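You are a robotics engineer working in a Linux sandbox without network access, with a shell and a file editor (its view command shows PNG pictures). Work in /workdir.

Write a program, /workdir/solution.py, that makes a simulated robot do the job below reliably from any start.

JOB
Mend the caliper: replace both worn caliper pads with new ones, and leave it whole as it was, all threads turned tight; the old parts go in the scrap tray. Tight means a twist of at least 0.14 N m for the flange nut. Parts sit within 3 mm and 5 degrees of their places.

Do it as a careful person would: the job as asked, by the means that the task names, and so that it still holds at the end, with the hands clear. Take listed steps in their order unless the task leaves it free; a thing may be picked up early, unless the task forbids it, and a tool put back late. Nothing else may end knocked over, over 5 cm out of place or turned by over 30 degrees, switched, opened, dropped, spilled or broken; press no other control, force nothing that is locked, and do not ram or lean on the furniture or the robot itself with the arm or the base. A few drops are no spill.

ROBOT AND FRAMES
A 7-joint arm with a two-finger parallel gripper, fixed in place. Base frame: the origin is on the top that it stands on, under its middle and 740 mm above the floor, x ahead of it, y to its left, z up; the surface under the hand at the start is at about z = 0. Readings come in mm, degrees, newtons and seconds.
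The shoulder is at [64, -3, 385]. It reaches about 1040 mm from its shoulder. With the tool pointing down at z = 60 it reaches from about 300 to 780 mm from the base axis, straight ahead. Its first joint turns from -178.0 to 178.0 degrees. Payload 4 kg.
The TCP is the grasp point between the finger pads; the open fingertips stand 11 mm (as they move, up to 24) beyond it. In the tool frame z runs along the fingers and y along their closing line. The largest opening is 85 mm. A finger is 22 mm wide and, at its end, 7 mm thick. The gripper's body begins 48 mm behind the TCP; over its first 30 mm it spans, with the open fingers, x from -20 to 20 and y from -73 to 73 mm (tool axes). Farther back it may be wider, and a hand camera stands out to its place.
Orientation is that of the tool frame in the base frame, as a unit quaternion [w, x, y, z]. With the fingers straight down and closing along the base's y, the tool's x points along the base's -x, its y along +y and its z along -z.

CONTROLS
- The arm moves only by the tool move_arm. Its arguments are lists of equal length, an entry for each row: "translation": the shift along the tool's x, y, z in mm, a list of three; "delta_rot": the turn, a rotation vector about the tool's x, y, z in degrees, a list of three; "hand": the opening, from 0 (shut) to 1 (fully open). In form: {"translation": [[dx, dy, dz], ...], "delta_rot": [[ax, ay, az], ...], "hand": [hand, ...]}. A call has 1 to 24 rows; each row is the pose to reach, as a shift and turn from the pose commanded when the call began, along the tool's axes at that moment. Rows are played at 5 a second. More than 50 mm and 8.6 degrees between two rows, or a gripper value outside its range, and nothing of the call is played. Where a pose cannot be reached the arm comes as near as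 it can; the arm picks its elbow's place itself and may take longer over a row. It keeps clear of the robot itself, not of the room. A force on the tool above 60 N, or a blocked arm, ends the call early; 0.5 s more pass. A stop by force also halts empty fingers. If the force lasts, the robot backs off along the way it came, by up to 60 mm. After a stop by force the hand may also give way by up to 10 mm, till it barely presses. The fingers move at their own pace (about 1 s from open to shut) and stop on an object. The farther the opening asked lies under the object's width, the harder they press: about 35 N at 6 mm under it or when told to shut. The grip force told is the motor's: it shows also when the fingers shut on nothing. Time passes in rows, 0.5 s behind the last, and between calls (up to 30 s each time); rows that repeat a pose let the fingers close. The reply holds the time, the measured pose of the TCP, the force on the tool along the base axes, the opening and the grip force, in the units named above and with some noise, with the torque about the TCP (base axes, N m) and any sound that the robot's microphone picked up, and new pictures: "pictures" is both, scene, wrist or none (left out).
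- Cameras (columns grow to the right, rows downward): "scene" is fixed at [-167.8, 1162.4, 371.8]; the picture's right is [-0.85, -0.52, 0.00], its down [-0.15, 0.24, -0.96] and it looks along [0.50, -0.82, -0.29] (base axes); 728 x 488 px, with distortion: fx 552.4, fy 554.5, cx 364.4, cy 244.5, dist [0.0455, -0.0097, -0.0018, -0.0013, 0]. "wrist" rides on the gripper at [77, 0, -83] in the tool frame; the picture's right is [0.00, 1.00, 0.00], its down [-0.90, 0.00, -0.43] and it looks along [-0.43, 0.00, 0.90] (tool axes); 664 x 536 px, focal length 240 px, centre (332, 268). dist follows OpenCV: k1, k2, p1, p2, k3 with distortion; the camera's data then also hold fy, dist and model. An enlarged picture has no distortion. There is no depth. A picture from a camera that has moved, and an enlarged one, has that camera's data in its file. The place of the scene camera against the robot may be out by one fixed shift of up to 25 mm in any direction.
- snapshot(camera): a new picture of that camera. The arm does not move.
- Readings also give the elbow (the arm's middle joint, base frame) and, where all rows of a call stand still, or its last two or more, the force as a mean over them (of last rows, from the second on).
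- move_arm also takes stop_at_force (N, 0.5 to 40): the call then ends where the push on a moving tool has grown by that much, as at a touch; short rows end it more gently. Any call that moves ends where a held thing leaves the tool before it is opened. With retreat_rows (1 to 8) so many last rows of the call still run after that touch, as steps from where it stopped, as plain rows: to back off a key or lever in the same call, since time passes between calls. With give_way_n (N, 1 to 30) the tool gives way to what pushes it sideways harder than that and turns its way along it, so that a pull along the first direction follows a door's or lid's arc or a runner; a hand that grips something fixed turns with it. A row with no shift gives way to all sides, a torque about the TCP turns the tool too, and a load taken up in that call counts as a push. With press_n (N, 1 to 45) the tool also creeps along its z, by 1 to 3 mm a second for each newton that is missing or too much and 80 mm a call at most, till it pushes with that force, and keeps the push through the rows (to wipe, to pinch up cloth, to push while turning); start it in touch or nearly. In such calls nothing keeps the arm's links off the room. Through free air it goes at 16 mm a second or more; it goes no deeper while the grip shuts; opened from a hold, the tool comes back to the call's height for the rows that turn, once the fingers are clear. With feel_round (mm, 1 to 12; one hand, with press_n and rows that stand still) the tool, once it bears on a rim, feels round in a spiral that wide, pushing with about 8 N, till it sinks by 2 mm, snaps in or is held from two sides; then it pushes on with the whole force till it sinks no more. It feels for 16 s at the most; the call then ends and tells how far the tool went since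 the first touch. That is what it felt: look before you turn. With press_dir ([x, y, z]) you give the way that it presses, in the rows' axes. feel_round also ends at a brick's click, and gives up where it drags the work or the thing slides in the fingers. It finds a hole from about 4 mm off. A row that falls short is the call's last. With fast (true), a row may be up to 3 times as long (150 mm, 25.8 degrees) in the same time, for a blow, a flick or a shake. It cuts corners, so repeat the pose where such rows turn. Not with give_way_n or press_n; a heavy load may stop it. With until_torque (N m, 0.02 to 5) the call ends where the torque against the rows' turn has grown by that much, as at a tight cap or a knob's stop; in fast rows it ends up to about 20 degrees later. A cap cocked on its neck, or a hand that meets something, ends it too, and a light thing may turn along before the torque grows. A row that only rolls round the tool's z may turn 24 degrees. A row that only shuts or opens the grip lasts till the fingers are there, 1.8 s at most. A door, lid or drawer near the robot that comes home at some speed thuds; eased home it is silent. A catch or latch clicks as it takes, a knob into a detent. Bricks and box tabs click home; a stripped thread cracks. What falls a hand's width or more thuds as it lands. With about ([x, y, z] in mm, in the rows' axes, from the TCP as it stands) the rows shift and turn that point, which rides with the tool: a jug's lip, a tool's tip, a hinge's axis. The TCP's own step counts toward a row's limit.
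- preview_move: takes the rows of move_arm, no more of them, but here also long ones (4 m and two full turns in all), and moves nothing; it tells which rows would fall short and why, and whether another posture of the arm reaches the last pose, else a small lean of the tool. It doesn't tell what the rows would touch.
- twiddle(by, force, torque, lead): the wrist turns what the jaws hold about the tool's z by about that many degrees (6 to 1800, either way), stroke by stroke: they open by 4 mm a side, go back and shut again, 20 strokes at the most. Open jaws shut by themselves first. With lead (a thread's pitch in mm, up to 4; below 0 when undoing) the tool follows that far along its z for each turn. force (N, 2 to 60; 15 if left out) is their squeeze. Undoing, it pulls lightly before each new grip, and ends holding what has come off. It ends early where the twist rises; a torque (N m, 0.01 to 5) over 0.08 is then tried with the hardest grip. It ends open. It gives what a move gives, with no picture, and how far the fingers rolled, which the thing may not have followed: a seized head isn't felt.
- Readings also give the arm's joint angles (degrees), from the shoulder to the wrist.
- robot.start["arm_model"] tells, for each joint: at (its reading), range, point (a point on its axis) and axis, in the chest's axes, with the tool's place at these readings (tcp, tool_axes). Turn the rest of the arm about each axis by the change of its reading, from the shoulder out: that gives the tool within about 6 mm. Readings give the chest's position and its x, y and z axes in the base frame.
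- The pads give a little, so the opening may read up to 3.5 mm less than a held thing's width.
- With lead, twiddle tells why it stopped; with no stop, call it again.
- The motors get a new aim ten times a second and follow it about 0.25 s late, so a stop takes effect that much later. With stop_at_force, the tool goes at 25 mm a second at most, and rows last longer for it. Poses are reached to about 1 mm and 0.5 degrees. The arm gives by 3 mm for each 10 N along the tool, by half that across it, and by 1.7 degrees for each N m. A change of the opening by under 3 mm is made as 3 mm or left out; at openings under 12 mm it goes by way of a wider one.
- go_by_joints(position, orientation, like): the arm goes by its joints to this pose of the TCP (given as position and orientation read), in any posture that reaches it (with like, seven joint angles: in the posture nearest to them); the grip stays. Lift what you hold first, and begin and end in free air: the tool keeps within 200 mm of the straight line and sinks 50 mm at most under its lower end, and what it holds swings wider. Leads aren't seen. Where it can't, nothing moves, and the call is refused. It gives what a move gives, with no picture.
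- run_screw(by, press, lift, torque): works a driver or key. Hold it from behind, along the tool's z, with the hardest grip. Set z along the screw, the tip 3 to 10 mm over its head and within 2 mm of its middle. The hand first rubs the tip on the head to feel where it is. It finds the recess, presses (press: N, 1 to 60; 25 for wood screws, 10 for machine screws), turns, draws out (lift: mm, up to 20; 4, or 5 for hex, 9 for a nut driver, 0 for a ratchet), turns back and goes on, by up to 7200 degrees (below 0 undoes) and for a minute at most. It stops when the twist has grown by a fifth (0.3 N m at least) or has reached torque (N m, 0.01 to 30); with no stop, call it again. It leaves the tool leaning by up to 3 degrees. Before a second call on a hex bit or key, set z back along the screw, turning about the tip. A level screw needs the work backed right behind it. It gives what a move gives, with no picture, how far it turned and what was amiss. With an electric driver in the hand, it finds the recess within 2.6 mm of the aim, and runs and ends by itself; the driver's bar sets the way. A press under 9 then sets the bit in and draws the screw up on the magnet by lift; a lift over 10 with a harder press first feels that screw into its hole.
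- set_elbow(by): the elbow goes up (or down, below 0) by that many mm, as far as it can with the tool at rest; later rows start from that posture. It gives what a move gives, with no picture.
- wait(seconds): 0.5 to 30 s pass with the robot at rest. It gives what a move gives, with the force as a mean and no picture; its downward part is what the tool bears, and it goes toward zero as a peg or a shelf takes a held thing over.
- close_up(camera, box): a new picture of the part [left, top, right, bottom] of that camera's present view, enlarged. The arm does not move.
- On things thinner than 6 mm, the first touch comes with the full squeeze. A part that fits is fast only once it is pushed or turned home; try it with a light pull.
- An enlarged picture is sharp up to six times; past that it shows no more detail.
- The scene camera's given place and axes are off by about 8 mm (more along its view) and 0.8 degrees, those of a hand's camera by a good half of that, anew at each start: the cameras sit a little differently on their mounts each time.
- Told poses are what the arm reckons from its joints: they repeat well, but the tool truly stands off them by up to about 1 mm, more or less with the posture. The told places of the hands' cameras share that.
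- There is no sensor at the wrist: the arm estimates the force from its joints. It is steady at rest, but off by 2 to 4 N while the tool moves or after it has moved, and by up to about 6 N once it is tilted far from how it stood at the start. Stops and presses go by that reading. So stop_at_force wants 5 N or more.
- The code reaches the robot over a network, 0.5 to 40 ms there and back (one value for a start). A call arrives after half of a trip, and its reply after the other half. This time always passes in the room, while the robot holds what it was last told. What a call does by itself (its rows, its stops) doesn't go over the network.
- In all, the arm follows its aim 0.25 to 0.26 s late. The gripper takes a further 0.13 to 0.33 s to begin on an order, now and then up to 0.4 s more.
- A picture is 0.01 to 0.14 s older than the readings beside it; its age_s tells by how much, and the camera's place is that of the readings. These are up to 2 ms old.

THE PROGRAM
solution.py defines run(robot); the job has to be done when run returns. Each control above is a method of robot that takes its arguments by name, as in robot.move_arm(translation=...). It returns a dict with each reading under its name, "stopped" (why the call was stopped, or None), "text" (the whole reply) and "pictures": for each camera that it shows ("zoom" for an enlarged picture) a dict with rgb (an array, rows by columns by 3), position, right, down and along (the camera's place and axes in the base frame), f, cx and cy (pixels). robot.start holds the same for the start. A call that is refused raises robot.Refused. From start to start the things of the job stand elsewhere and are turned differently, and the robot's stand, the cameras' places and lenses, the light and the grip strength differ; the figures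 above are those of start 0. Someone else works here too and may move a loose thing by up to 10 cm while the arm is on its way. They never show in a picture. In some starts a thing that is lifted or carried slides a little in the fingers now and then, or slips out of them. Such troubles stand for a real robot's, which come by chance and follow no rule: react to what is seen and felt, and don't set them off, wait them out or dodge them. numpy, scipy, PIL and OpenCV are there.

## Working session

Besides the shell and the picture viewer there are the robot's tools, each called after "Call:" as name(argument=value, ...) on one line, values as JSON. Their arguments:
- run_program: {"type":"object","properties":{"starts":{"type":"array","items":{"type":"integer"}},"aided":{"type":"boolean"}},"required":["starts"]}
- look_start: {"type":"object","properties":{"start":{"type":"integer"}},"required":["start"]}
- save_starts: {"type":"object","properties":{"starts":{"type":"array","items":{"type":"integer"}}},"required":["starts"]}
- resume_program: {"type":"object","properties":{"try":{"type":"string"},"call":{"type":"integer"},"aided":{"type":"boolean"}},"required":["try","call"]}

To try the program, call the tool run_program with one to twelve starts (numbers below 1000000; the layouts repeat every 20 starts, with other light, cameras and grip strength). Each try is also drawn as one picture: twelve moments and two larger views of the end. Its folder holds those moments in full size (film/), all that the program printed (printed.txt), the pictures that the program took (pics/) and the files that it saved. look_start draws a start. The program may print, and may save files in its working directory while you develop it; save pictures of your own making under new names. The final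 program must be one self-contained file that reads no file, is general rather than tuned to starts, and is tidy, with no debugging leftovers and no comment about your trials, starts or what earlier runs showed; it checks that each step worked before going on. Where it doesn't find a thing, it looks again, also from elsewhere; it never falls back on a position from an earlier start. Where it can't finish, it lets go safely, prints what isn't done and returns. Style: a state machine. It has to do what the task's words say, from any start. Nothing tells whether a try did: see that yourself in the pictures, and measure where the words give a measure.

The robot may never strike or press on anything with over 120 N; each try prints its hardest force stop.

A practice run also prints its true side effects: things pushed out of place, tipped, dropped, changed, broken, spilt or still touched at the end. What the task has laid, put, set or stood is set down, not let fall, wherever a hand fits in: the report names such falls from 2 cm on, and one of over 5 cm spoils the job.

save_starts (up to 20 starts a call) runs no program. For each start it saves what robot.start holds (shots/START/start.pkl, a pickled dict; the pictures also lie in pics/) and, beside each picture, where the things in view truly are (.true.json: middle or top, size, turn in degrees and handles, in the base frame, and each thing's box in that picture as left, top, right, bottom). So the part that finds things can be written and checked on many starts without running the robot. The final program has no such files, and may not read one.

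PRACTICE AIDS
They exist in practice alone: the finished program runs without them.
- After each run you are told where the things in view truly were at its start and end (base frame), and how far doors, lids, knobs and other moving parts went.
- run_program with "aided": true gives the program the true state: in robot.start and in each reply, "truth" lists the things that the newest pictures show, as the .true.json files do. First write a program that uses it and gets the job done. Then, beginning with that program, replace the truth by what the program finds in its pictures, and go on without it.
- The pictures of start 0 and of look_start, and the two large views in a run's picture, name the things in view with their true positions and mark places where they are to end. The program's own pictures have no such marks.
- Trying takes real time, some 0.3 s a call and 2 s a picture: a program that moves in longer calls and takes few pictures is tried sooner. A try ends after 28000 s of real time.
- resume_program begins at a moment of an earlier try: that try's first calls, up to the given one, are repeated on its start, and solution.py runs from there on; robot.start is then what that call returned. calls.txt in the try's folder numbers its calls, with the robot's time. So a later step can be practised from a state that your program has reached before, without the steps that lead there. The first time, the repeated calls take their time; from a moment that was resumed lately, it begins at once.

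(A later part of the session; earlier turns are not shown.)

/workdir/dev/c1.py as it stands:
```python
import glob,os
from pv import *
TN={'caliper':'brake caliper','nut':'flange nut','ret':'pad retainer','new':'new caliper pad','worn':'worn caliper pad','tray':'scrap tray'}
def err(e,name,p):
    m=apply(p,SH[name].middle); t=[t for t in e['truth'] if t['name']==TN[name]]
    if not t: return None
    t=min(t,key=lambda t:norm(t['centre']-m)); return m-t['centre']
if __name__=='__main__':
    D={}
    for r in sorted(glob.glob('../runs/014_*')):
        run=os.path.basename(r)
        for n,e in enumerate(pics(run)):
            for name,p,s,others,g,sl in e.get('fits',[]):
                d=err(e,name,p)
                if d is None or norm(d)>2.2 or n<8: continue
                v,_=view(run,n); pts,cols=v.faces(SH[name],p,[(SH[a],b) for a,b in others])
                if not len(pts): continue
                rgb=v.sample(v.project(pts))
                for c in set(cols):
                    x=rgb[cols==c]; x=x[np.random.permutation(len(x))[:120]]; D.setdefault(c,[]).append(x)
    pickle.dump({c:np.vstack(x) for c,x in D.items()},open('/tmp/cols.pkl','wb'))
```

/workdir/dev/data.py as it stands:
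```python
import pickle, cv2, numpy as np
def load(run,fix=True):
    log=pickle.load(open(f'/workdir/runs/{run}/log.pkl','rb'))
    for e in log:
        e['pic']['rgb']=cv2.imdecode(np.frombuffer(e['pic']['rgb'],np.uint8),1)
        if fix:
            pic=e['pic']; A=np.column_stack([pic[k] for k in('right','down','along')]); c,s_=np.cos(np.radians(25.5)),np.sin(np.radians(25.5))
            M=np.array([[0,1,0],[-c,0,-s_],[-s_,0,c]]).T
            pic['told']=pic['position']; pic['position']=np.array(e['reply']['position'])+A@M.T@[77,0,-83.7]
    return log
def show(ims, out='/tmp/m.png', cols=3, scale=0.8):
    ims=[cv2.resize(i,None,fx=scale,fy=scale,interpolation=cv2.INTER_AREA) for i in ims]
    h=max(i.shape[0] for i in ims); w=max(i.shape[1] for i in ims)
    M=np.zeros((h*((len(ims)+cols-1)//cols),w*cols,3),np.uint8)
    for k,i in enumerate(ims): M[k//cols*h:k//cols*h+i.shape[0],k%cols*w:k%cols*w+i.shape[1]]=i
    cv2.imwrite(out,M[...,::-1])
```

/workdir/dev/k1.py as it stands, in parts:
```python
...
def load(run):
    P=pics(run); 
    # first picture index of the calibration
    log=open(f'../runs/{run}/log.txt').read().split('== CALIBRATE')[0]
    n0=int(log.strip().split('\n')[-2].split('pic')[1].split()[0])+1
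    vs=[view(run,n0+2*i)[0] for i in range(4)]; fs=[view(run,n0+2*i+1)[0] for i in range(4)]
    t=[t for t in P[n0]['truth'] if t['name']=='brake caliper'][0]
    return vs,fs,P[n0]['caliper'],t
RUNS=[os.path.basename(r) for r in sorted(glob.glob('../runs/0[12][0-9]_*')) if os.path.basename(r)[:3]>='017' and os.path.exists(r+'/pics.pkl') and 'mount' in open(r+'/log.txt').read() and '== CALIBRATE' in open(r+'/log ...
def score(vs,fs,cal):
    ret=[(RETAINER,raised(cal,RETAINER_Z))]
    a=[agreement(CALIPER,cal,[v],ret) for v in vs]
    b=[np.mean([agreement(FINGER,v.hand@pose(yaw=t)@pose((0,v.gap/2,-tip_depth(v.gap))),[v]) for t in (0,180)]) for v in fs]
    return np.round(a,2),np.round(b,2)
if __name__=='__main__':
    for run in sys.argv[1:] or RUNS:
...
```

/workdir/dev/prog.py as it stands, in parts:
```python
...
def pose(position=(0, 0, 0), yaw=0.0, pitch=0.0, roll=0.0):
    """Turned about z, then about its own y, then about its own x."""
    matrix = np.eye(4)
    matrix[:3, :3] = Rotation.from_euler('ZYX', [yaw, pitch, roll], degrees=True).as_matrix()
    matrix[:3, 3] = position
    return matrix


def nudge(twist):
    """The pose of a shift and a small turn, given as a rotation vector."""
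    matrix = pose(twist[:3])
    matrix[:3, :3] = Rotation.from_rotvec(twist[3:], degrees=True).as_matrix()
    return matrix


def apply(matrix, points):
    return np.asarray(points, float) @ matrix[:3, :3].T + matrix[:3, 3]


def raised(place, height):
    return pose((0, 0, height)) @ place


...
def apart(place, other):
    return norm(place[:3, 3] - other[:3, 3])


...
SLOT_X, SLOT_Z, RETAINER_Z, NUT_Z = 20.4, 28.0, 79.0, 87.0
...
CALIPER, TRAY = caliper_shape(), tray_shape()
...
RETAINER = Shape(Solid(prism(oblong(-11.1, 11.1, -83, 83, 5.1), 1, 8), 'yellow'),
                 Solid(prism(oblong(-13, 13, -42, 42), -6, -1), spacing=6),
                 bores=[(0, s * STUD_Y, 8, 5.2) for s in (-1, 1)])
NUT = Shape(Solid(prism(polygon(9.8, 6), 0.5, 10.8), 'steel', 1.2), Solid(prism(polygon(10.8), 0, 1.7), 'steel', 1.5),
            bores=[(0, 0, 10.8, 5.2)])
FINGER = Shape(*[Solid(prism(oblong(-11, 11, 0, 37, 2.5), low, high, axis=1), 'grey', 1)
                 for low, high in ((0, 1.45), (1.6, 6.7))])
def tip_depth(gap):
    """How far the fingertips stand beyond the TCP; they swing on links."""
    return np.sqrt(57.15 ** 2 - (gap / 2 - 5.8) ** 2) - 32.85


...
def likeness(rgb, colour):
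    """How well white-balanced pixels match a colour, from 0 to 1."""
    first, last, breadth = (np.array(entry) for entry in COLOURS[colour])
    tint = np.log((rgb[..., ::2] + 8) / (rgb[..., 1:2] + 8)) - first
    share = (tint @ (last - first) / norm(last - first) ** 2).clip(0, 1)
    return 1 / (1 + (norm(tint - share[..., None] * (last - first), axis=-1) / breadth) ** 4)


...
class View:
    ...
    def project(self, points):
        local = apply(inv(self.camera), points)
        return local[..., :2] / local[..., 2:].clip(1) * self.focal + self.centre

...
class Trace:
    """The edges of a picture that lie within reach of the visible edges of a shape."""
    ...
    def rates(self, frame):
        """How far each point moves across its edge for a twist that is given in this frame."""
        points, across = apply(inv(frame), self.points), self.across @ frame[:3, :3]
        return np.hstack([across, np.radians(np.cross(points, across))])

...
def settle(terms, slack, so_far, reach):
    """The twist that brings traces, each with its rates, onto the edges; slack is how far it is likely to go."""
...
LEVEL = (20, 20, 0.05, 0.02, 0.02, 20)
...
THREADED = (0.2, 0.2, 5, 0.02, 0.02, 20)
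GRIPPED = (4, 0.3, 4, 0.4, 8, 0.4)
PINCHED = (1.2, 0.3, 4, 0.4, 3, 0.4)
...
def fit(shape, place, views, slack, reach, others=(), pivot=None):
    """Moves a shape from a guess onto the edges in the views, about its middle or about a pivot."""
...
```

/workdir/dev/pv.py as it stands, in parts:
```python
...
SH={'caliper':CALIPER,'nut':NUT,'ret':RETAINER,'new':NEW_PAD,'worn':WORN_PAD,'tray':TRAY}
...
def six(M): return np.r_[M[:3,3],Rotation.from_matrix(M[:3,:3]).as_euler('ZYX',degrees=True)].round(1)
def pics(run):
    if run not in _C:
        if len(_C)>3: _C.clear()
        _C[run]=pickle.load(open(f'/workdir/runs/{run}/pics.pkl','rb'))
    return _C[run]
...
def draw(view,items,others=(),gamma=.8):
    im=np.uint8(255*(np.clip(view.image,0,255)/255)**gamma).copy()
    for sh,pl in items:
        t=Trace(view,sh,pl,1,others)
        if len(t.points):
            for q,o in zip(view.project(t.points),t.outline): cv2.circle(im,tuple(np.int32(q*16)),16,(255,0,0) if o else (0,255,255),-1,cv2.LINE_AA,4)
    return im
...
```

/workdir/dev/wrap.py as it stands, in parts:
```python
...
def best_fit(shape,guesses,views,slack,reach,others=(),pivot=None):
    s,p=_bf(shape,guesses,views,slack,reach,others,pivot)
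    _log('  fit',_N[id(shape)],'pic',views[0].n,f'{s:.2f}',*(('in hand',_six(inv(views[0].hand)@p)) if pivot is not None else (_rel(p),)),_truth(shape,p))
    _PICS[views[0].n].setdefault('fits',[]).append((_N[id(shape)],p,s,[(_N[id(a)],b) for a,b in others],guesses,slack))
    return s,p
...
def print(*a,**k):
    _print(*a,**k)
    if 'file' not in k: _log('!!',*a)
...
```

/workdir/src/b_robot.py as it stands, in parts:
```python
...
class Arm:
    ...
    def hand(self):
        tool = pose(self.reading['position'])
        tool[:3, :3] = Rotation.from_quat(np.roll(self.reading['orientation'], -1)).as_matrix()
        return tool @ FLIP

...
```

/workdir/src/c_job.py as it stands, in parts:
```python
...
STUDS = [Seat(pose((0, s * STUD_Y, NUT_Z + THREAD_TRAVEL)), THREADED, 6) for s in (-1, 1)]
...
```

```bash
cd /workdir/dev && cat > k3.py <<'E'
from k1 import *
from c1 import err
def calib2(views, finger_views, caliper, st=0.25):
    mount, so_far = np.eye(4), np.zeros(14)
    for stage, reach in enumerate((16, 8, 8, 4, 4, 2, 2, 4, 2, 2, 1, 1, 1)):
        with_fingers = stage > 6
        things, terms = [(CALIPER, caliper), (RETAINER, raised(caliper, RETAINER_Z))], []
        for view in views:
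            for thing, other in (things, things[::-1]):
                trace = Trace(view, *thing, reach, [other])
                terms.append((trace, np.hstack([-trace.rates(view.camera), trace.rates(caliper), -trace.rates(pose(view.hand[:3,3]))[:,3:5]])))
        for view in finger_views * with_fingers:
            for turn in (0, 180):
                finger = view.hand @ pose(yaw=turn) @ pose((0, view.gap / 2, -tip_depth(view.gap)))
                trace = Trace(view, FINGER, finger, reach)
                terms.append((trace, np.pad(-trace.rates(view.camera), ((0, 0), (0, 8)))))
        slack = (6, 6, 6, 0.3, 0.3, 0.3, 20, 20, 1 if with_fingers else 0.02, 0.002, 0.002, 20, st, st)
        twist = settle(terms, slack, so_far, reach)
        so_far += twist
        mount, caliper = mount @ nudge(twist[:6]), caliper @ nudge(twist[6:12])
        for view in views + finger_views:
            T=pose(view.hand[:3,3])@nudge([0,0,0,*twist[12:],0])@pose(-view.hand[:3,3])
            view.camera = T@view.camera @ nudge(twist[:6]); view.hand=T@view.hand
    return mount, caliper, so_far[12:]
if __name__=='__main__':
  for run in sys.argv[1:] or RUNS:
    out=[]
    for st in (0.001,0.25):
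        vs,fs,cal,t=load(run); told=inv(vs[0].hand)@vs[0].camera
        m,cal,tilt=calib2(vs,fs,cal,st)
        E={}
        for n,e in enumerate(pics(run)):
            for name,p,s,others,g,sl in e.get('fits',[]):
                if name=='caliper' or s<0.3 or sl in (GRIPPED,PINCHED): continue
                d=err(e,name,p)
                if d is None or norm(d)>7: continue
                v,_=view(run,n); v.hand=pose(v.hand[:3,3])@nudge([0,0,0,*tilt,0])@pose(-v.hand[:3,3])@v.hand; v.camera=v.hand@told@m
                sh=cal@inv(e['caliper'])
                if sl==THREADED: p=sh@p
                elif sl==LEVEL: p=raised(p,sh[2,3])
                p=fit(SH[name],p,[v],sl,2 if name=='nut' else 4,[(SH[a],sh@b) for a,b in others])
                E.setdefault('stud' if sl==THREADED else 'lev' if sl==LEVEL else 'seat',[]).append(err(e,name,p))
        out.append(f"{tilt.round(2)} cal {(six(cal)[:4]-[*t['centre'][:2],12,0]).round(1)} ag {score(vs,fs,cal)[0].sum():.2f} "+(f"studz {np.mean(np.array(E['stud'])[:,2]):.1f}+-{np.std(np.array(E['stud'])[:,2]):.1f} " if 'stud' in E else '')+f"lev {np.sqrt(np.mean(np.square(E['lev'])[:,:2].sum(1))):.1f}")
    print(run,' | '.join(out).replace('  ',' ').replace('  ',' '),flush=True)
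E
nproc; python3 - <<'E' > /tmp/runs.txt
import sys; sys.argv=['x']
from k1 import *
print('\n'.join(r for r in RUNS if r[:3] in('018','021','023')))
E
cat /tmp/runs.txt | xargs -P 4 -n 1 python3 k3.py 2>&1 | cut -c1-220
```

```text
2
018_start32 [-0. -0.] cal [-0.9 0.6 0.2 0.1] ag 1.58 studz 0.8+-0.5 lev 1.5 | [-0.04 -0.17] cal [-0.6 0.5 0.3 0.1] ag 1.60 studz 0.6+-0.6 lev 1.0
018_start17 [ 0. -0.] cal [-0.5 -1.1 -0.5 0.1] ag 1.70 studz 0.6+-0.9 lev 1.1 | [ 0.09 -0.13] cal [-0.2 -0.8 -0.5 0.1] ag 1.69 studz 0.5+-1.0 lev 0.8
021_start13 [-0. 0.] cal [-0.4 1.1 -0.6 0.1] ag 1.69 studz -0.0+-0.8 lev 1.5 | [-0.17 0.08] cal [-0.5 0.6 -0.6 0.1] ag 1.69 studz 0.1+-0.8 lev 0.9
021_start15 [-0. -0.] cal [-0.3 0.2 -0.3 -0.1] ag 1.78 studz 0.3+-0.3 lev 0.5 | [-0.03 -0.04] cal [-0.3 0.1 -0.3 -0.1] ag 1.77 studz 0.3+-0.4 lev 0.5
023_start45 [-0. -0.] cal [-0.1 0.1 -0.4 0. ] ag 1.66 studz 0.4+-0.2 lev 0.6 | [-0.04 -0.11] cal [ 0.2 0. -0.4 -0. ] ag 1.65 studz 0.3+-0.3 lev 0.6
023_start28 [ 0. -0.] cal [-0.7 -0.9 -0.5 -0.1] ag 1.17 studz 0.5+-0.5 lev 1.3 | [ 0.07 -0.08] cal [-0.5 -0.7 -0.6 -0.1] ag 1.17 studz 0.4+-0.6 lev 1.1
023_start44 [0. 0.] cal [ 0. -0.2 -0.1 0. ] ag 1.96 studz 0.7+-0.7 lev 0.7 | [0.05 0.06] cal [-0.1 -0.1 -0.1 0. ] ag 1.95 studz 0.8+-0.7 lev 0.5
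023_start21 [ 0. -0.] cal [ 0.2 -0.4 -0.4 0.2] ag 1.56 studz 0.5+-0.5 lev 1.2 | [ 0.1 -0.02] cal [ 0.2 -0.1 -0.4 0.2] ag 1.54 studz 0.5+-0.6 lev 1.0
023_start47 [-0. -0.] cal [-0.3 0.2 -0.2 0. ] ag 1.80 studz 0.5+-0.4 lev 0.7 | [-0.05 -0.16] cal [ 0.1 0.1 -0.2 0. ] ag 1.81 studz 0.3+-0.5 lev 0.8
023_start53 [-0. 0.] cal [ 0.1 0.4 0.1 -0. ] ag 1.77 studz 0.8+-0.5 lev 0.9 | [-0.01 0.15] cal [-0.2 0.3 0.2 -0. ] ag 1.79 studz 0.9+-0.5 lev 0.7
023_start49 [ 0. -0.] cal [ 0.2 -0.8 -0.7 0.1] ag 1.80 studz 0.0+-0.5 lev 1.1 | [ 0.09 -0.08] cal [ 0.4 -0.5 -0.7 0.1] ag 1.79 studz -0.0+-0.5 lev 1.0
023_start46 [0. 0.] cal [ 0.4 -1.7 -0.2 -0.4] ag 1.41 studz 2.5+-2.3 lev 2.8 | [ 0.44 -0.44] cal [ 1. -0.2 0.1 -0.3] ag 1.52 studz 2.0+-2.1 lev 1.9
023_start58 [ 0. -0.] cal [-0.1 0.1 -0.2 -0. ] ag 1.42 studz 0.7+-0.6 lev 0.5 | [ 0.04 -0.01] cal [-0.1 0.2 -0.2 -0. ] ag 1.42 studz 0.7+-0.6 lev 0.5
023_start57 [-0. -0.] cal [-0.4 0.3 -0.3 0. ] ag 1.58 studz 0.4+-0.6 lev 0.7 | [-0.05 -0.07] cal [-0.3 0.2 -0.3 0. ] ag 1.58 studz 0.3+-0.7 lev 0.6
```

```bash
cd /workdir/dev && cat > k4.py <<'E'
from k3 import *
run='023_start46'
vs,fs,cal,t=load(run); print(t)
m,cal,tilt=calib2(vs,fs,cal,0.25); print(six(m),six(cal),tilt,score(vs,fs,cal))
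ret=(RETAINER,raised(cal,RETAINER_Z))
ims=[draw(v,[(CALIPER,cal)],[ret]) for v in vs]
show(ims,cols=2,scale=1.25)
E
python3 k4.py
```

```text
{'name': 'brake caliper', 'centre': [225.0, 480.0, 63.0], 'size': [200.0, 120.0, 102.0], 'yaw': -90.0, 'tilt': 0, 'foot_top_z': [12.0, 114.0]}
[ -4.    3.9 -12.5  -0.7  -0.6  -0. ] [226.  479.8  12.1  -0.3   0.   -0. ] [ 0.44 -0.44] (array([0.48, 0.4 , 0.37, 0.27]), array([0.59, 0.6 , 0.55, 0.61]))
```

View /tmp/m.png

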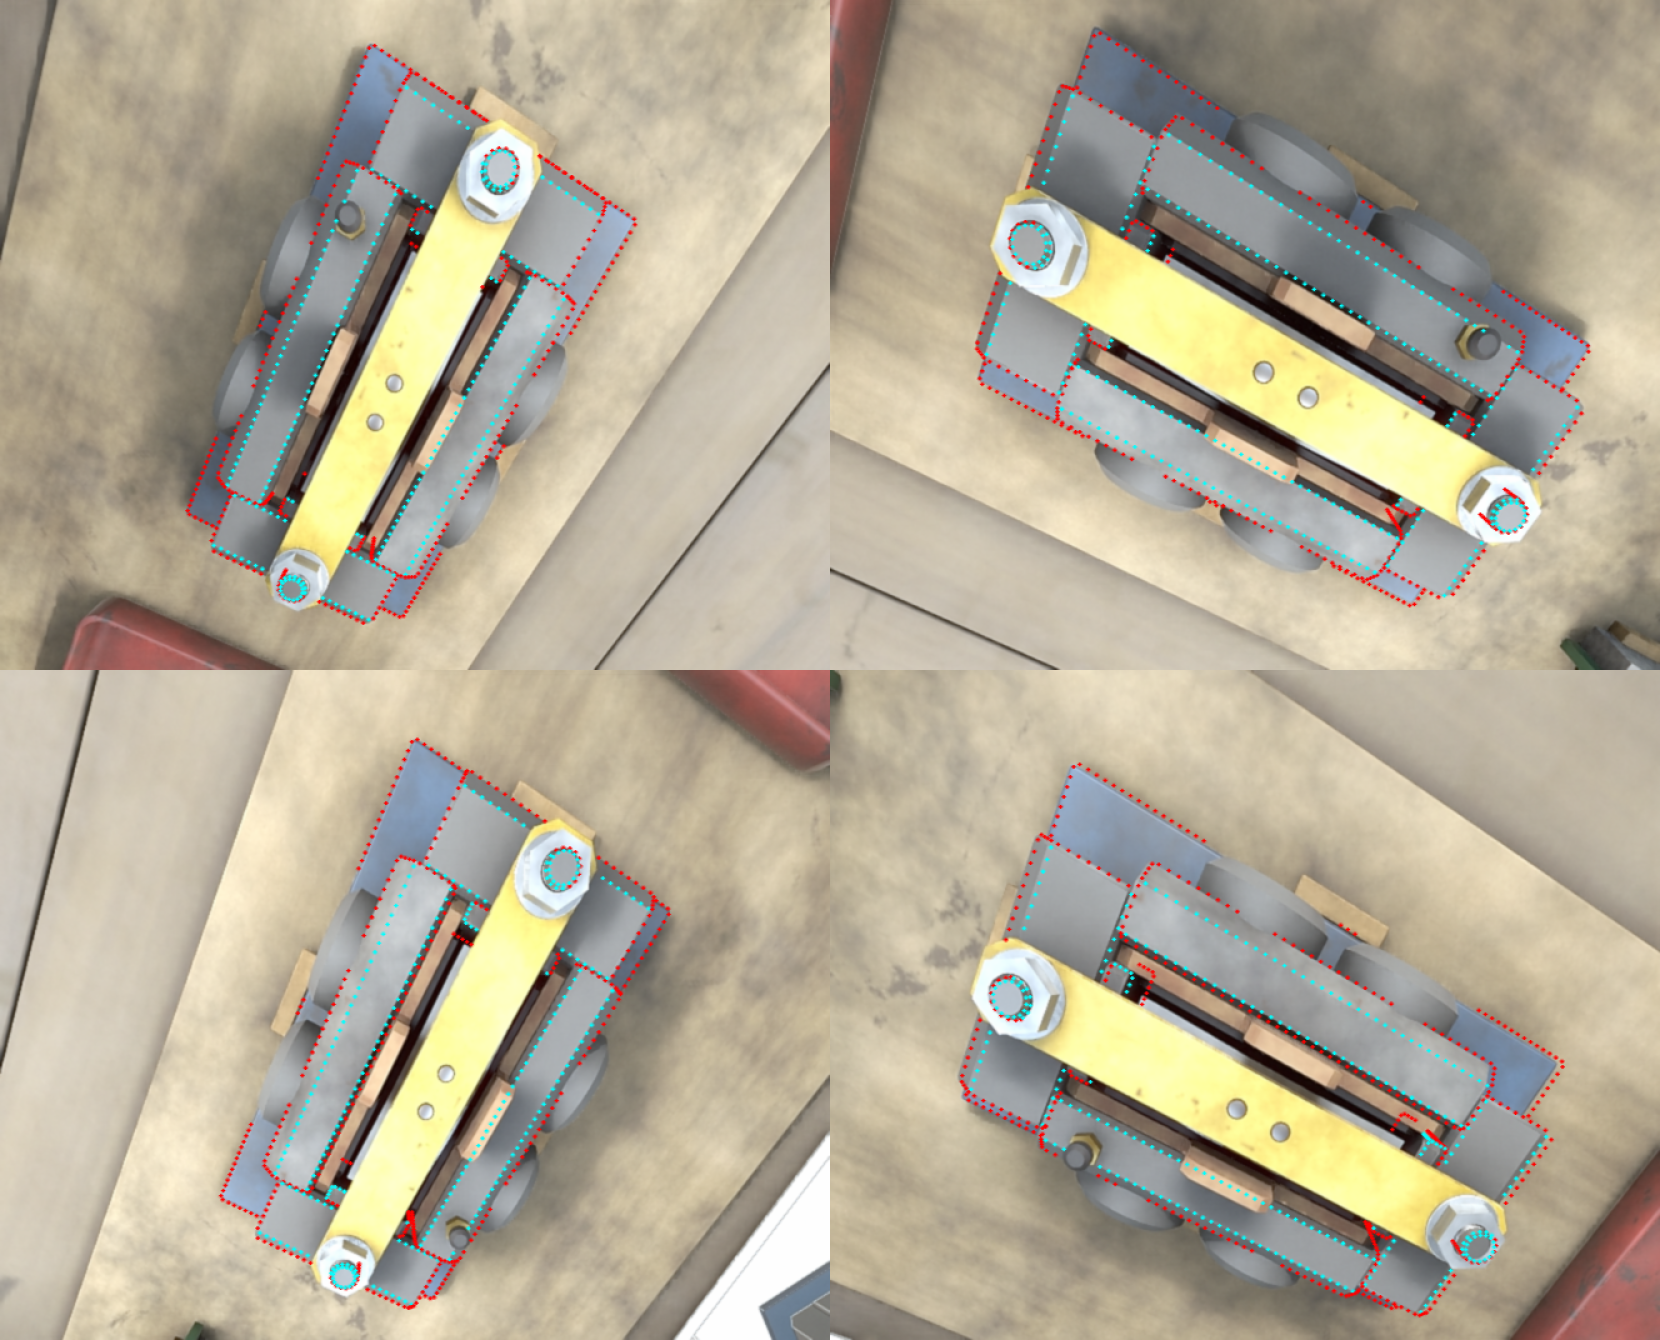

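```bash
cd /workdir/dev && cat > k3.py <<'E'
from k1 import *
from c1 import err
def calib2(views, finger_views, caliper, st=0.25, sv=0.4, sr=0.3):
    mount, so_far = np.eye(4), np.zeros(26)
    for stage, reach in enumerate((16, 8, 8, 4, 4, 2, 2, 4, 2, 2, 1, 1, 1)):
        with_fingers = stage > 6
        things, terms = [(CALIPER, caliper), (RETAINER, raised(caliper, RETAINER_Z))], []
        for i,view in enumerate(views):
            for thing, other in (things, things[::-1]):
                trace = Trace(view, *thing, reach, [other]); h=-trace.rates(pose(view.hand[:3,3]))
                terms.append((trace, np.hstack([-trace.rates(view.camera), trace.rates(caliper), h[:,3:5], np.kron(np.eye(4)[i],h[:,:3])])))
        for view in finger_views * with_fingers:
            for turn in (0, 180):
                finger = view.hand @ pose(yaw=turn) @ pose((0, view.gap / 2, -tip_depth(view.gap)))
                trace = Trace(view, FINGER, finger, reach)
                terms.append((trace, np.pad(-trace.rates(view.camera), ((0, 0), (0, 20)))))
        slack = (6, 6, 6, sr,sr,sr, 20, 20, 1 if with_fingers else 0.02, 0.002, 0.002, 20, st, st)+(sv,)*12
        twist = settle(terms, slack, so_far, reach)
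        so_far += twist
        mount, caliper = mount @ nudge(twist[:6]), caliper @ nudge(twist[6:12])
        for i,view in enumerate(views + finger_views):
            T=pose(view.hand[:3,3])@nudge([*twist[14:].reshape(4,3)[i%4],*twist[12:14],0])@pose(-view.hand[:3,3])
            view.camera = T@view.camera @ nudge(twist[:6]); view.hand=T@view.hand
    return mount, caliper, so_far[12:14], so_far[14:].reshape(4,3)
if __name__=='__main__':
  for run in sys.argv[1:] or RUNS:
    out=[]
    for st,sv in ((0.001,0.4),(0.2,0.4)):
        vs,fs,cal,t=load(run); told=inv(vs[0].hand)@vs[0].camera
        m,cal,tilt,sv=calib2(vs,fs,cal,st,sv)
        E={}
        for n,e in enumerate(pics(run)):
            for name,p,s,others,g,sl in e.get('fits',[]):
                if name=='caliper' or s<0.3 or sl in (GRIPPED,PINCHED): continue
                d=err(e,name,p)
                if d is None or norm(d)>7: continue
                v,_=view(run,n); v.hand=pose(v.hand[:3,3])@nudge([0,0,0,*tilt,0])@pose(-v.hand[:3,3])@v.hand; v.camera=v.hand@told@m
                sh=cal@inv(e['caliper'])
                if sl==THREADED: p=sh@p
                elif sl==LEVEL: p=raised(p,sh[2,3])
                p=fit(SH[name],p,[v],sl,2 if name=='nut' else 4,[(SH[a],sh@b) for a,b in others])
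                E.setdefault('stud' if sl==THREADED else 'lev' if sl==LEVEL else 'seat',[]).append(err(e,name,p))
        out.append(f"{tilt.round(2)} sv {np.abs(sv).max():.1f} cal {(six(cal)[:4]-[*t['centre'][:2],12,0]).round(1)} ag {score(vs,fs,cal)[0].sum():.2f} "+(f"studz {np.mean(np.array(E['stud'])[:,2]):.1f}+-{np.std(np.array(E['stud'])[:,2]):.1f} " if 'stud' in E else '')+f"lev {np.sqrt(np.mean(np.square(E['lev'])[:,:2].sum(1))):.1f}")
    print(run,' | '.join(out).replace('  ',' ').replace('  ',' '),flush=True)
E
cat /tmp/runs.txt | OMP_NUM_THREADS=1 xargs -P 2 -n 1 python3 k3.py 2>&1 | cut -c1-220
```

```text
018_start32 [-0. -0.] sv 0.3 cal [-1. 0.6 0.3 0. ] ag 1.60 studz 0.8+-0.5 lev 1.5 | [-0.12 -0.13] sv 0.3 cal [-0.7 0.3 0.3 0. ] ag 1.61 studz 0.7+-0.6 lev 1.0
018_start17 [ 0. -0.] sv 0.3 cal [-0.5 -1.1 -0.4 -0. ] ag 1.72 studz 0.5+-1.0 lev 1.1 | [ 0.09 -0.03] sv 0.3 cal [-0.4 -0.8 -0.4 -0. ] ag 1.72 studz 0.4+-0.9 lev 0.8
021_start13 [-0. -0.] sv 0.4 cal [-0.4 1.1 -0.5 0.2] ag 1.71 studz -0.1+-0.9 lev 1.5 | [-0.14 -0.05] sv 0.4 cal [-0.3 0.7 -0.5 0.2] ag 1.70 studz -0.1+-0.8 lev 1.1
021_start15 [-0. -0.] sv 0.1 cal [-0.3 0.2 -0.3 -0. ] ag 1.78 studz 0.3+-0.3 lev 0.5 | [-0.02 -0.06] sv 0.1 cal [-0.2 0.2 -0.3 -0.1] ag 1.78 studz 0.3+-0.3 lev 0.5
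023_start21 [0. 0.] sv 0.3 cal [ 0.2 -0.4 -0.4 0.3] ag 1.58 studz 0.5+-0.6 lev 1.2 | [0.07 0.03] sv 0.3 cal [ 0.1 -0.2 -0.4 0.3] ag 1.58 studz 0.6+-0.6 lev 1.0
023_start28 [ 0. -0.] sv 0.2 cal [-0.7 -0.9 -0.5 -0. ] ag 1.18 studz 0.4+-0.5 lev 1.3 | [ 0.09 -0.09] sv 0.2 cal [-0.5 -0.7 -0.5 -0. ] ag 1.18 studz 0.3+-0.6 lev 1.0
023_start45 [-0. -0.] sv 0.1 cal [-0.1 0.1 -0.3 0. ] ag 1.66 studz 0.4+-0.2 lev 0.7 | [-0.06 -0.1 ] sv 0.1 cal [ 0.2 -0.1 -0.3 0. ] ag 1.65 studz 0.3+-0.3 lev 0.6
023_start44 [0. 0.] sv 0.2 cal [ 0. -0.2 -0.1 -0. ] ag 1.97 studz 0.6+-0.8 lev 0.6 | [0.04 0.05] sv 0.2 cal [-0.1 -0.1 -0.1 -0. ] ag 1.96 studz 0.7+-0.7 lev 0.5
023_start47 [-0. -0.] sv 0.3 cal [-0.3 0.2 -0.2 0.1] ag 1.82 studz 0.5+-0.4 lev 0.7 | [-0.07 -0.02] sv 0.2 cal [-0.3 0. -0.2 0.1] ag 1.83 studz 0.5+-0.4 lev 0.6
023_start46 [0. 0.] sv 1.0 cal [ 0.1 -1.7 -0.2 -0.3] ag 1.68 studz 2.6+-2.3 lev 2.8 | [0.23 0.02] sv 1.1 cal [ 0. -1.1 -0.2 -0.3] ag 1.68 studz 2.6+-2.2 lev 2.2
023_start53 [-0. 0.] sv 0.2 cal [ 0.1 0.4 0.1 -0. ] ag 1.79 studz 0.7+-0.5 lev 1.0 | [-0.01 0.14] sv 0.1 cal [-0.2 0.3 0.2 -0. ] ag 1.79 studz 0.9+-0.5 lev 0.8
023_start49 [ 0. -0.] sv 0.1 cal [ 0.2 -0.8 -0.6 0.1] ag 1.80 studz -0.0+-0.5 lev 1.1 | [ 0.1 -0.05] sv 0.1 cal [ 0.3 -0.5 -0.6 0.1] ag 1.79 studz -0.1+-0.5 lev 0.9
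023_start57 [-0. -0.] sv 0.1 cal [-0.4 0.3 -0.3 0. ] ag 1.58 studz 0.4+-0.6 lev 0.7 | [-0.06 -0.1 ] sv 0.1 cal [-0.2 0.2 -0.3 0. ] ag 1.58 studz 0.3+-0.7 lev 0.6
023_start58 [0. 0.] sv 0.1 cal [-0.1 0.1 -0.2 -0.1] ag 1.43 studz 0.6+-0.7 lev 0.4 | [0.01 0. ] sv 0.1 cal [-0.1 0.2 -0.2 -0.1] ag 1.43 studz 0.6+-0.7 lev 0.4
```

```bash
cd /workdir/dev && cat > k5.py <<'E'
from k1 import *
from c1 import err
for run in sys.argv[1:]:
    E=[]
    for n,e in enumerate(pics(run)):
        for name,p,s,others,g,sl in e.get('fits',[]):
            if sl!=THREADED or s<0.3: continue
            d=err(e,name,p)
            if d is None or norm(d)>7: continue
            v,_=view(run,n); cal=e['caliper']; O=[(SH[a],b) for a,b in others]
            stud=min([cal@s.place for s in STUDS],key=lambda s:apart(s,p))
            g0=g[0].copy(); g0[:2,3]=stud[:2,3]
            c2=fit(CALIPER,cal,[v],(2,2,0.02,0.02,0.02,0.02),2,O[1:]+[(NUT,g0)])
            sh=c2@inv(cal)
            s2,p2=best_fit(NUT,[sh@g0@pose(yaw=t) for t in (0,20,40)],[v],THREADED,2,[(a,sh@b) for a,b in O])
            s3,p3=best_fit(NUT,[g0@pose(yaw=t) for t in (0,20,40)],[v],(1.5,1.5,5,.02,.02,20),2,O)
            E.append([d[2]-(cal[2,3]-12),err(e,name,p2)[2]-(c2[2,3]-12),err(e,name,p3)[2]-(c2[2,3]-12),s,s2,s3,norm(sh[:2,3]+(sh[:2,:2]-np.eye(2))@cal[:2,3])])
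    E=np.array(E); print(run,len(E),'mean',E.mean(0).round(2),'sd',E[:,:3].std(0).round(2),'max',np.abs(E).max(0)[[0,1,2,6]].round(1),flush=True)
E
cat /tmp/runs.txt | OMP_NUM_THREADS=1 xargs -P 2 -n 1 python3 k5.py 2>&1 | cut -c1-220
```

```text
018_start32 26 mean [0.5  0.96 0.96 0.62 0.63 0.63 0.39] sd [0.48 0.51 0.53] max [1.7 3.1 3.1 1.1]
018_start17 28 mean [1.02 0.98 1.24 0.6  0.6  0.6  0.41] sd [0.85 0.37 0.53] max [3.6 2.7 2.8 1.5]
021_start13 30 mean [0.54 0.84 0.87 0.61 0.62 0.62 0.77] sd [0.73 0.41 0.53] max [2.6 2.7 3.1 1.2]
021_start15 30 mean [0.57 0.86 0.89 0.63 0.63 0.63 0.26] sd [0.31 0.3  0.31] max [1.4 1.9 2.  0.6]
023_start21 28 mean [0.88 0.89 1.26 0.61 0.61 0.62 0.41] sd [0.45 0.42 0.36] max [1.6 2.8 2.8 0.8]
023_start28 28 mean [1.01 0.82 1.13 0.65 0.65 0.65 0.26] sd [0.47 0.44 0.39] max [2.7 2.8 2.8 0.7]
023_start45 17 mean [0.76 0.98 1.1  0.54 0.55 0.55 0.22] sd [0.22 0.23 0.31] max [1.3 1.4 1.8 0.5]
023_start44 28 mean [0.85 0.9  1.14 0.6  0.6  0.6  0.34] sd [0.63 0.5  0.52] max [3.1 3.  3.5 0.6]
023_start47 30 mean [0.63 0.9  0.9  0.63 0.64 0.64 0.26] sd [0.37 0.33 0.35] max [1.8 2.5 2.5 0.5]
023_start46 46 mean [2.8  1.18 2.18 0.56 0.6  0.6  1.7 ] sd [2.32 0.99 1.41] max [6.9 4.  5.9 3.2]
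023_start49 30 mean [0.73 0.94 1.1  0.6  0.6  0.6  0.36] sd [0.44 0.41 0.39] max [1.8 2.2 2.4 0.7]
023_start53 30 mean [0.62 0.79 0.92 0.59 0.59 0.59 0.29] sd [0.41 0.32 0.33] max [2.3 2.2 2.5 0.5]
023_start57 30 mean [0.65 0.93 1.01 0.61 0.61 0.61 0.38] sd [0.53 0.4  0.43] max [2.3 2.9 2.7 0.8]
023_start58 30 mean [0.87 0.87 1.17 0.64 0.65 0.65 0.33] sd [0.56 0.4  0.39] max [2.6 2.9 2.9 0.7]
```

```bash
cd /workdir/dev && cat > k6.py <<'E'
from k1 import *
from c1 import err
ims=[]
for run in sys.argv[1:]:
    for n,e in enumerate(pics(run)):
        for name,p,s,others,g,sl in e.get('fits',[]):
            if sl!=THREADED or s<0.3: continue
            d=err(e,name,p)
            if d is None or norm(d)>7: continue
            v,_=view(run,n); cal=e['caliper']; O=[(SH[a],b) for a,b in others]
            stud=min([cal@s.place for s in STUDS],key=lambda s:apart(s,p))
            g0=g[0].copy(); g0[:2,3]=stud[:2,3]
            c2=fit(CALIPER,cal,[v],(2,2,0.02,0.02,0.02,0.02),2,O[1:]+[(NUT,g0)])
            sh=c2@inv(cal); O2=[(a,sh@b) for a,b in O]
            s2,p2=best_fit(NUT,[sh@g0@pose(yaw=t) for t in (0,20,40)],[v],THREADED,2,O2)
            ez=err(e,name,p2)[2]-(c2[2,3]-12)
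            if ez>1.7:
                print(run,n,round(ez,1),round(s2,2),'z',six(inv(c2)@p2)[2],'shift',(c2-cal)[:3,3].round(1),'cam',(v.camera[:3,3]-p2[:3,3]).round(0))
                ims.append(draw(v,[(NUT,p2),(CALIPER,c2)],O2[1:]))
show(ims[:12],cols=4,scale=.62)
E
python3 k6.py 023_start21 023_start44 023_start57 023_start46
```

```text
023_start21 91 2.8 0.66 z 89.4 shift [ 0.2 -0.4 -0. ] cam [  6.  -5. 200.]
023_start44 200 3.0 0.69 z 89.6 shift [0.1 0.3 0. ] cam [ -2. -10. 197.]
023_start57 93 2.9 0.7 z 89.4 shift [-0.4  0.5  0. ] cam [ -1.   5. 210.]
023_start46 32 1.9 0.63 z 97.5 shift [-2.1  1.4  0. ] cam [ 29. -74. 220.]
023_start46 51 4.0 0.58 z 99.6 shift [-1.7 -0.  -0. ] cam [ -1. -42. 278.]
023_start46 57 3.6 0.58 z 99.2 shift [-1.7  0.5 -0. ] cam [ -1. -43. 223.]
023_start46 58 4.0 0.59 z 99.6 shift [-2.   0.3 -0. ] cam [ -1. -43. 278.]
023_start46 62 3.6 0.57 z 99.2 shift [-1.6  0.5 -0. ] cam [ -1. -42. 223.]
023_start46 124 3.5 0.63 z 90.1 shift [-0.1 -0.8 -0. ] cam [ -6.  -1. 213.]
```

View /tmp/m.png

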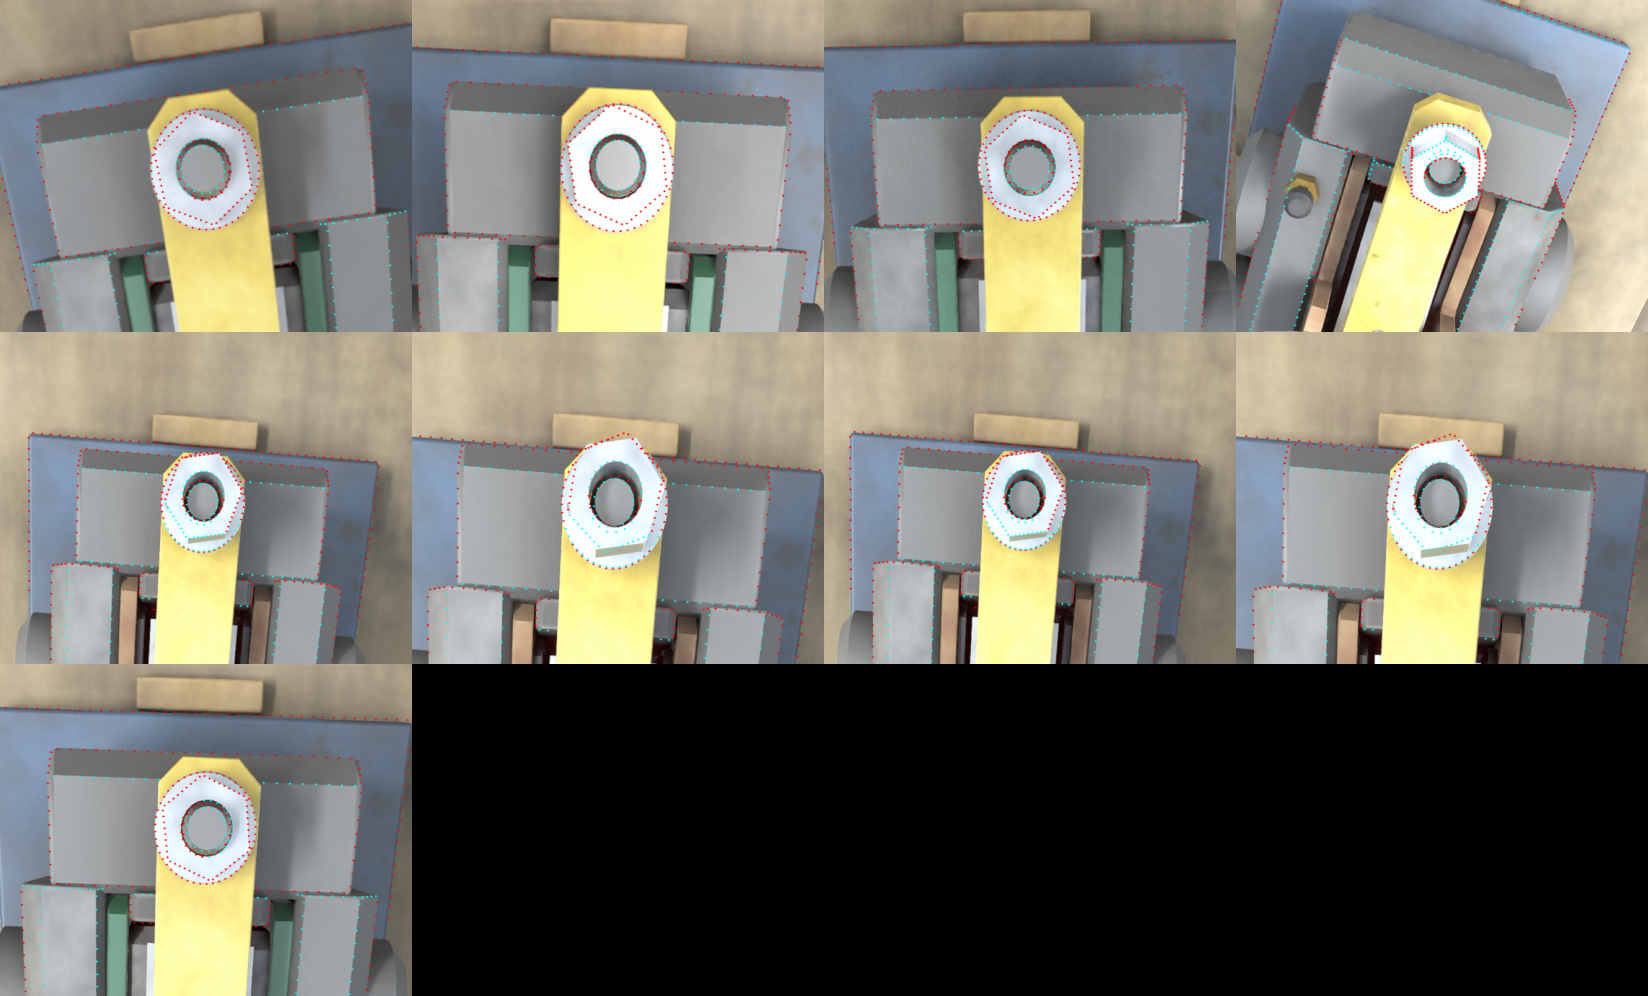

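```bash
cd /workdir/dev && cat > k7.py <<'E'
from pv import *
ims=[]
for n in (38,41,43,45,50,52):
    v,e=view('023_start44',n)
    c=v.project(apply(e['caliper'],[(120,21,14)]))[0].astype(int)
    m=likeness(v.image,'yellow'); im=np.uint8(v.image)
    x0,y0=np.clip(c-100,0,[464,336]); 
    ims+= [cv2.resize(a[y0:y0+200,x0:x0+200],None,fx=2,fy=2,interpolation=cv2.INTER_CUBIC) for a in (im,np.uint8(np.dstack([m]*3)*255))]
show(ims,cols=4,scale=1)
E
python3 k7.py
```

```text
(no output)
```

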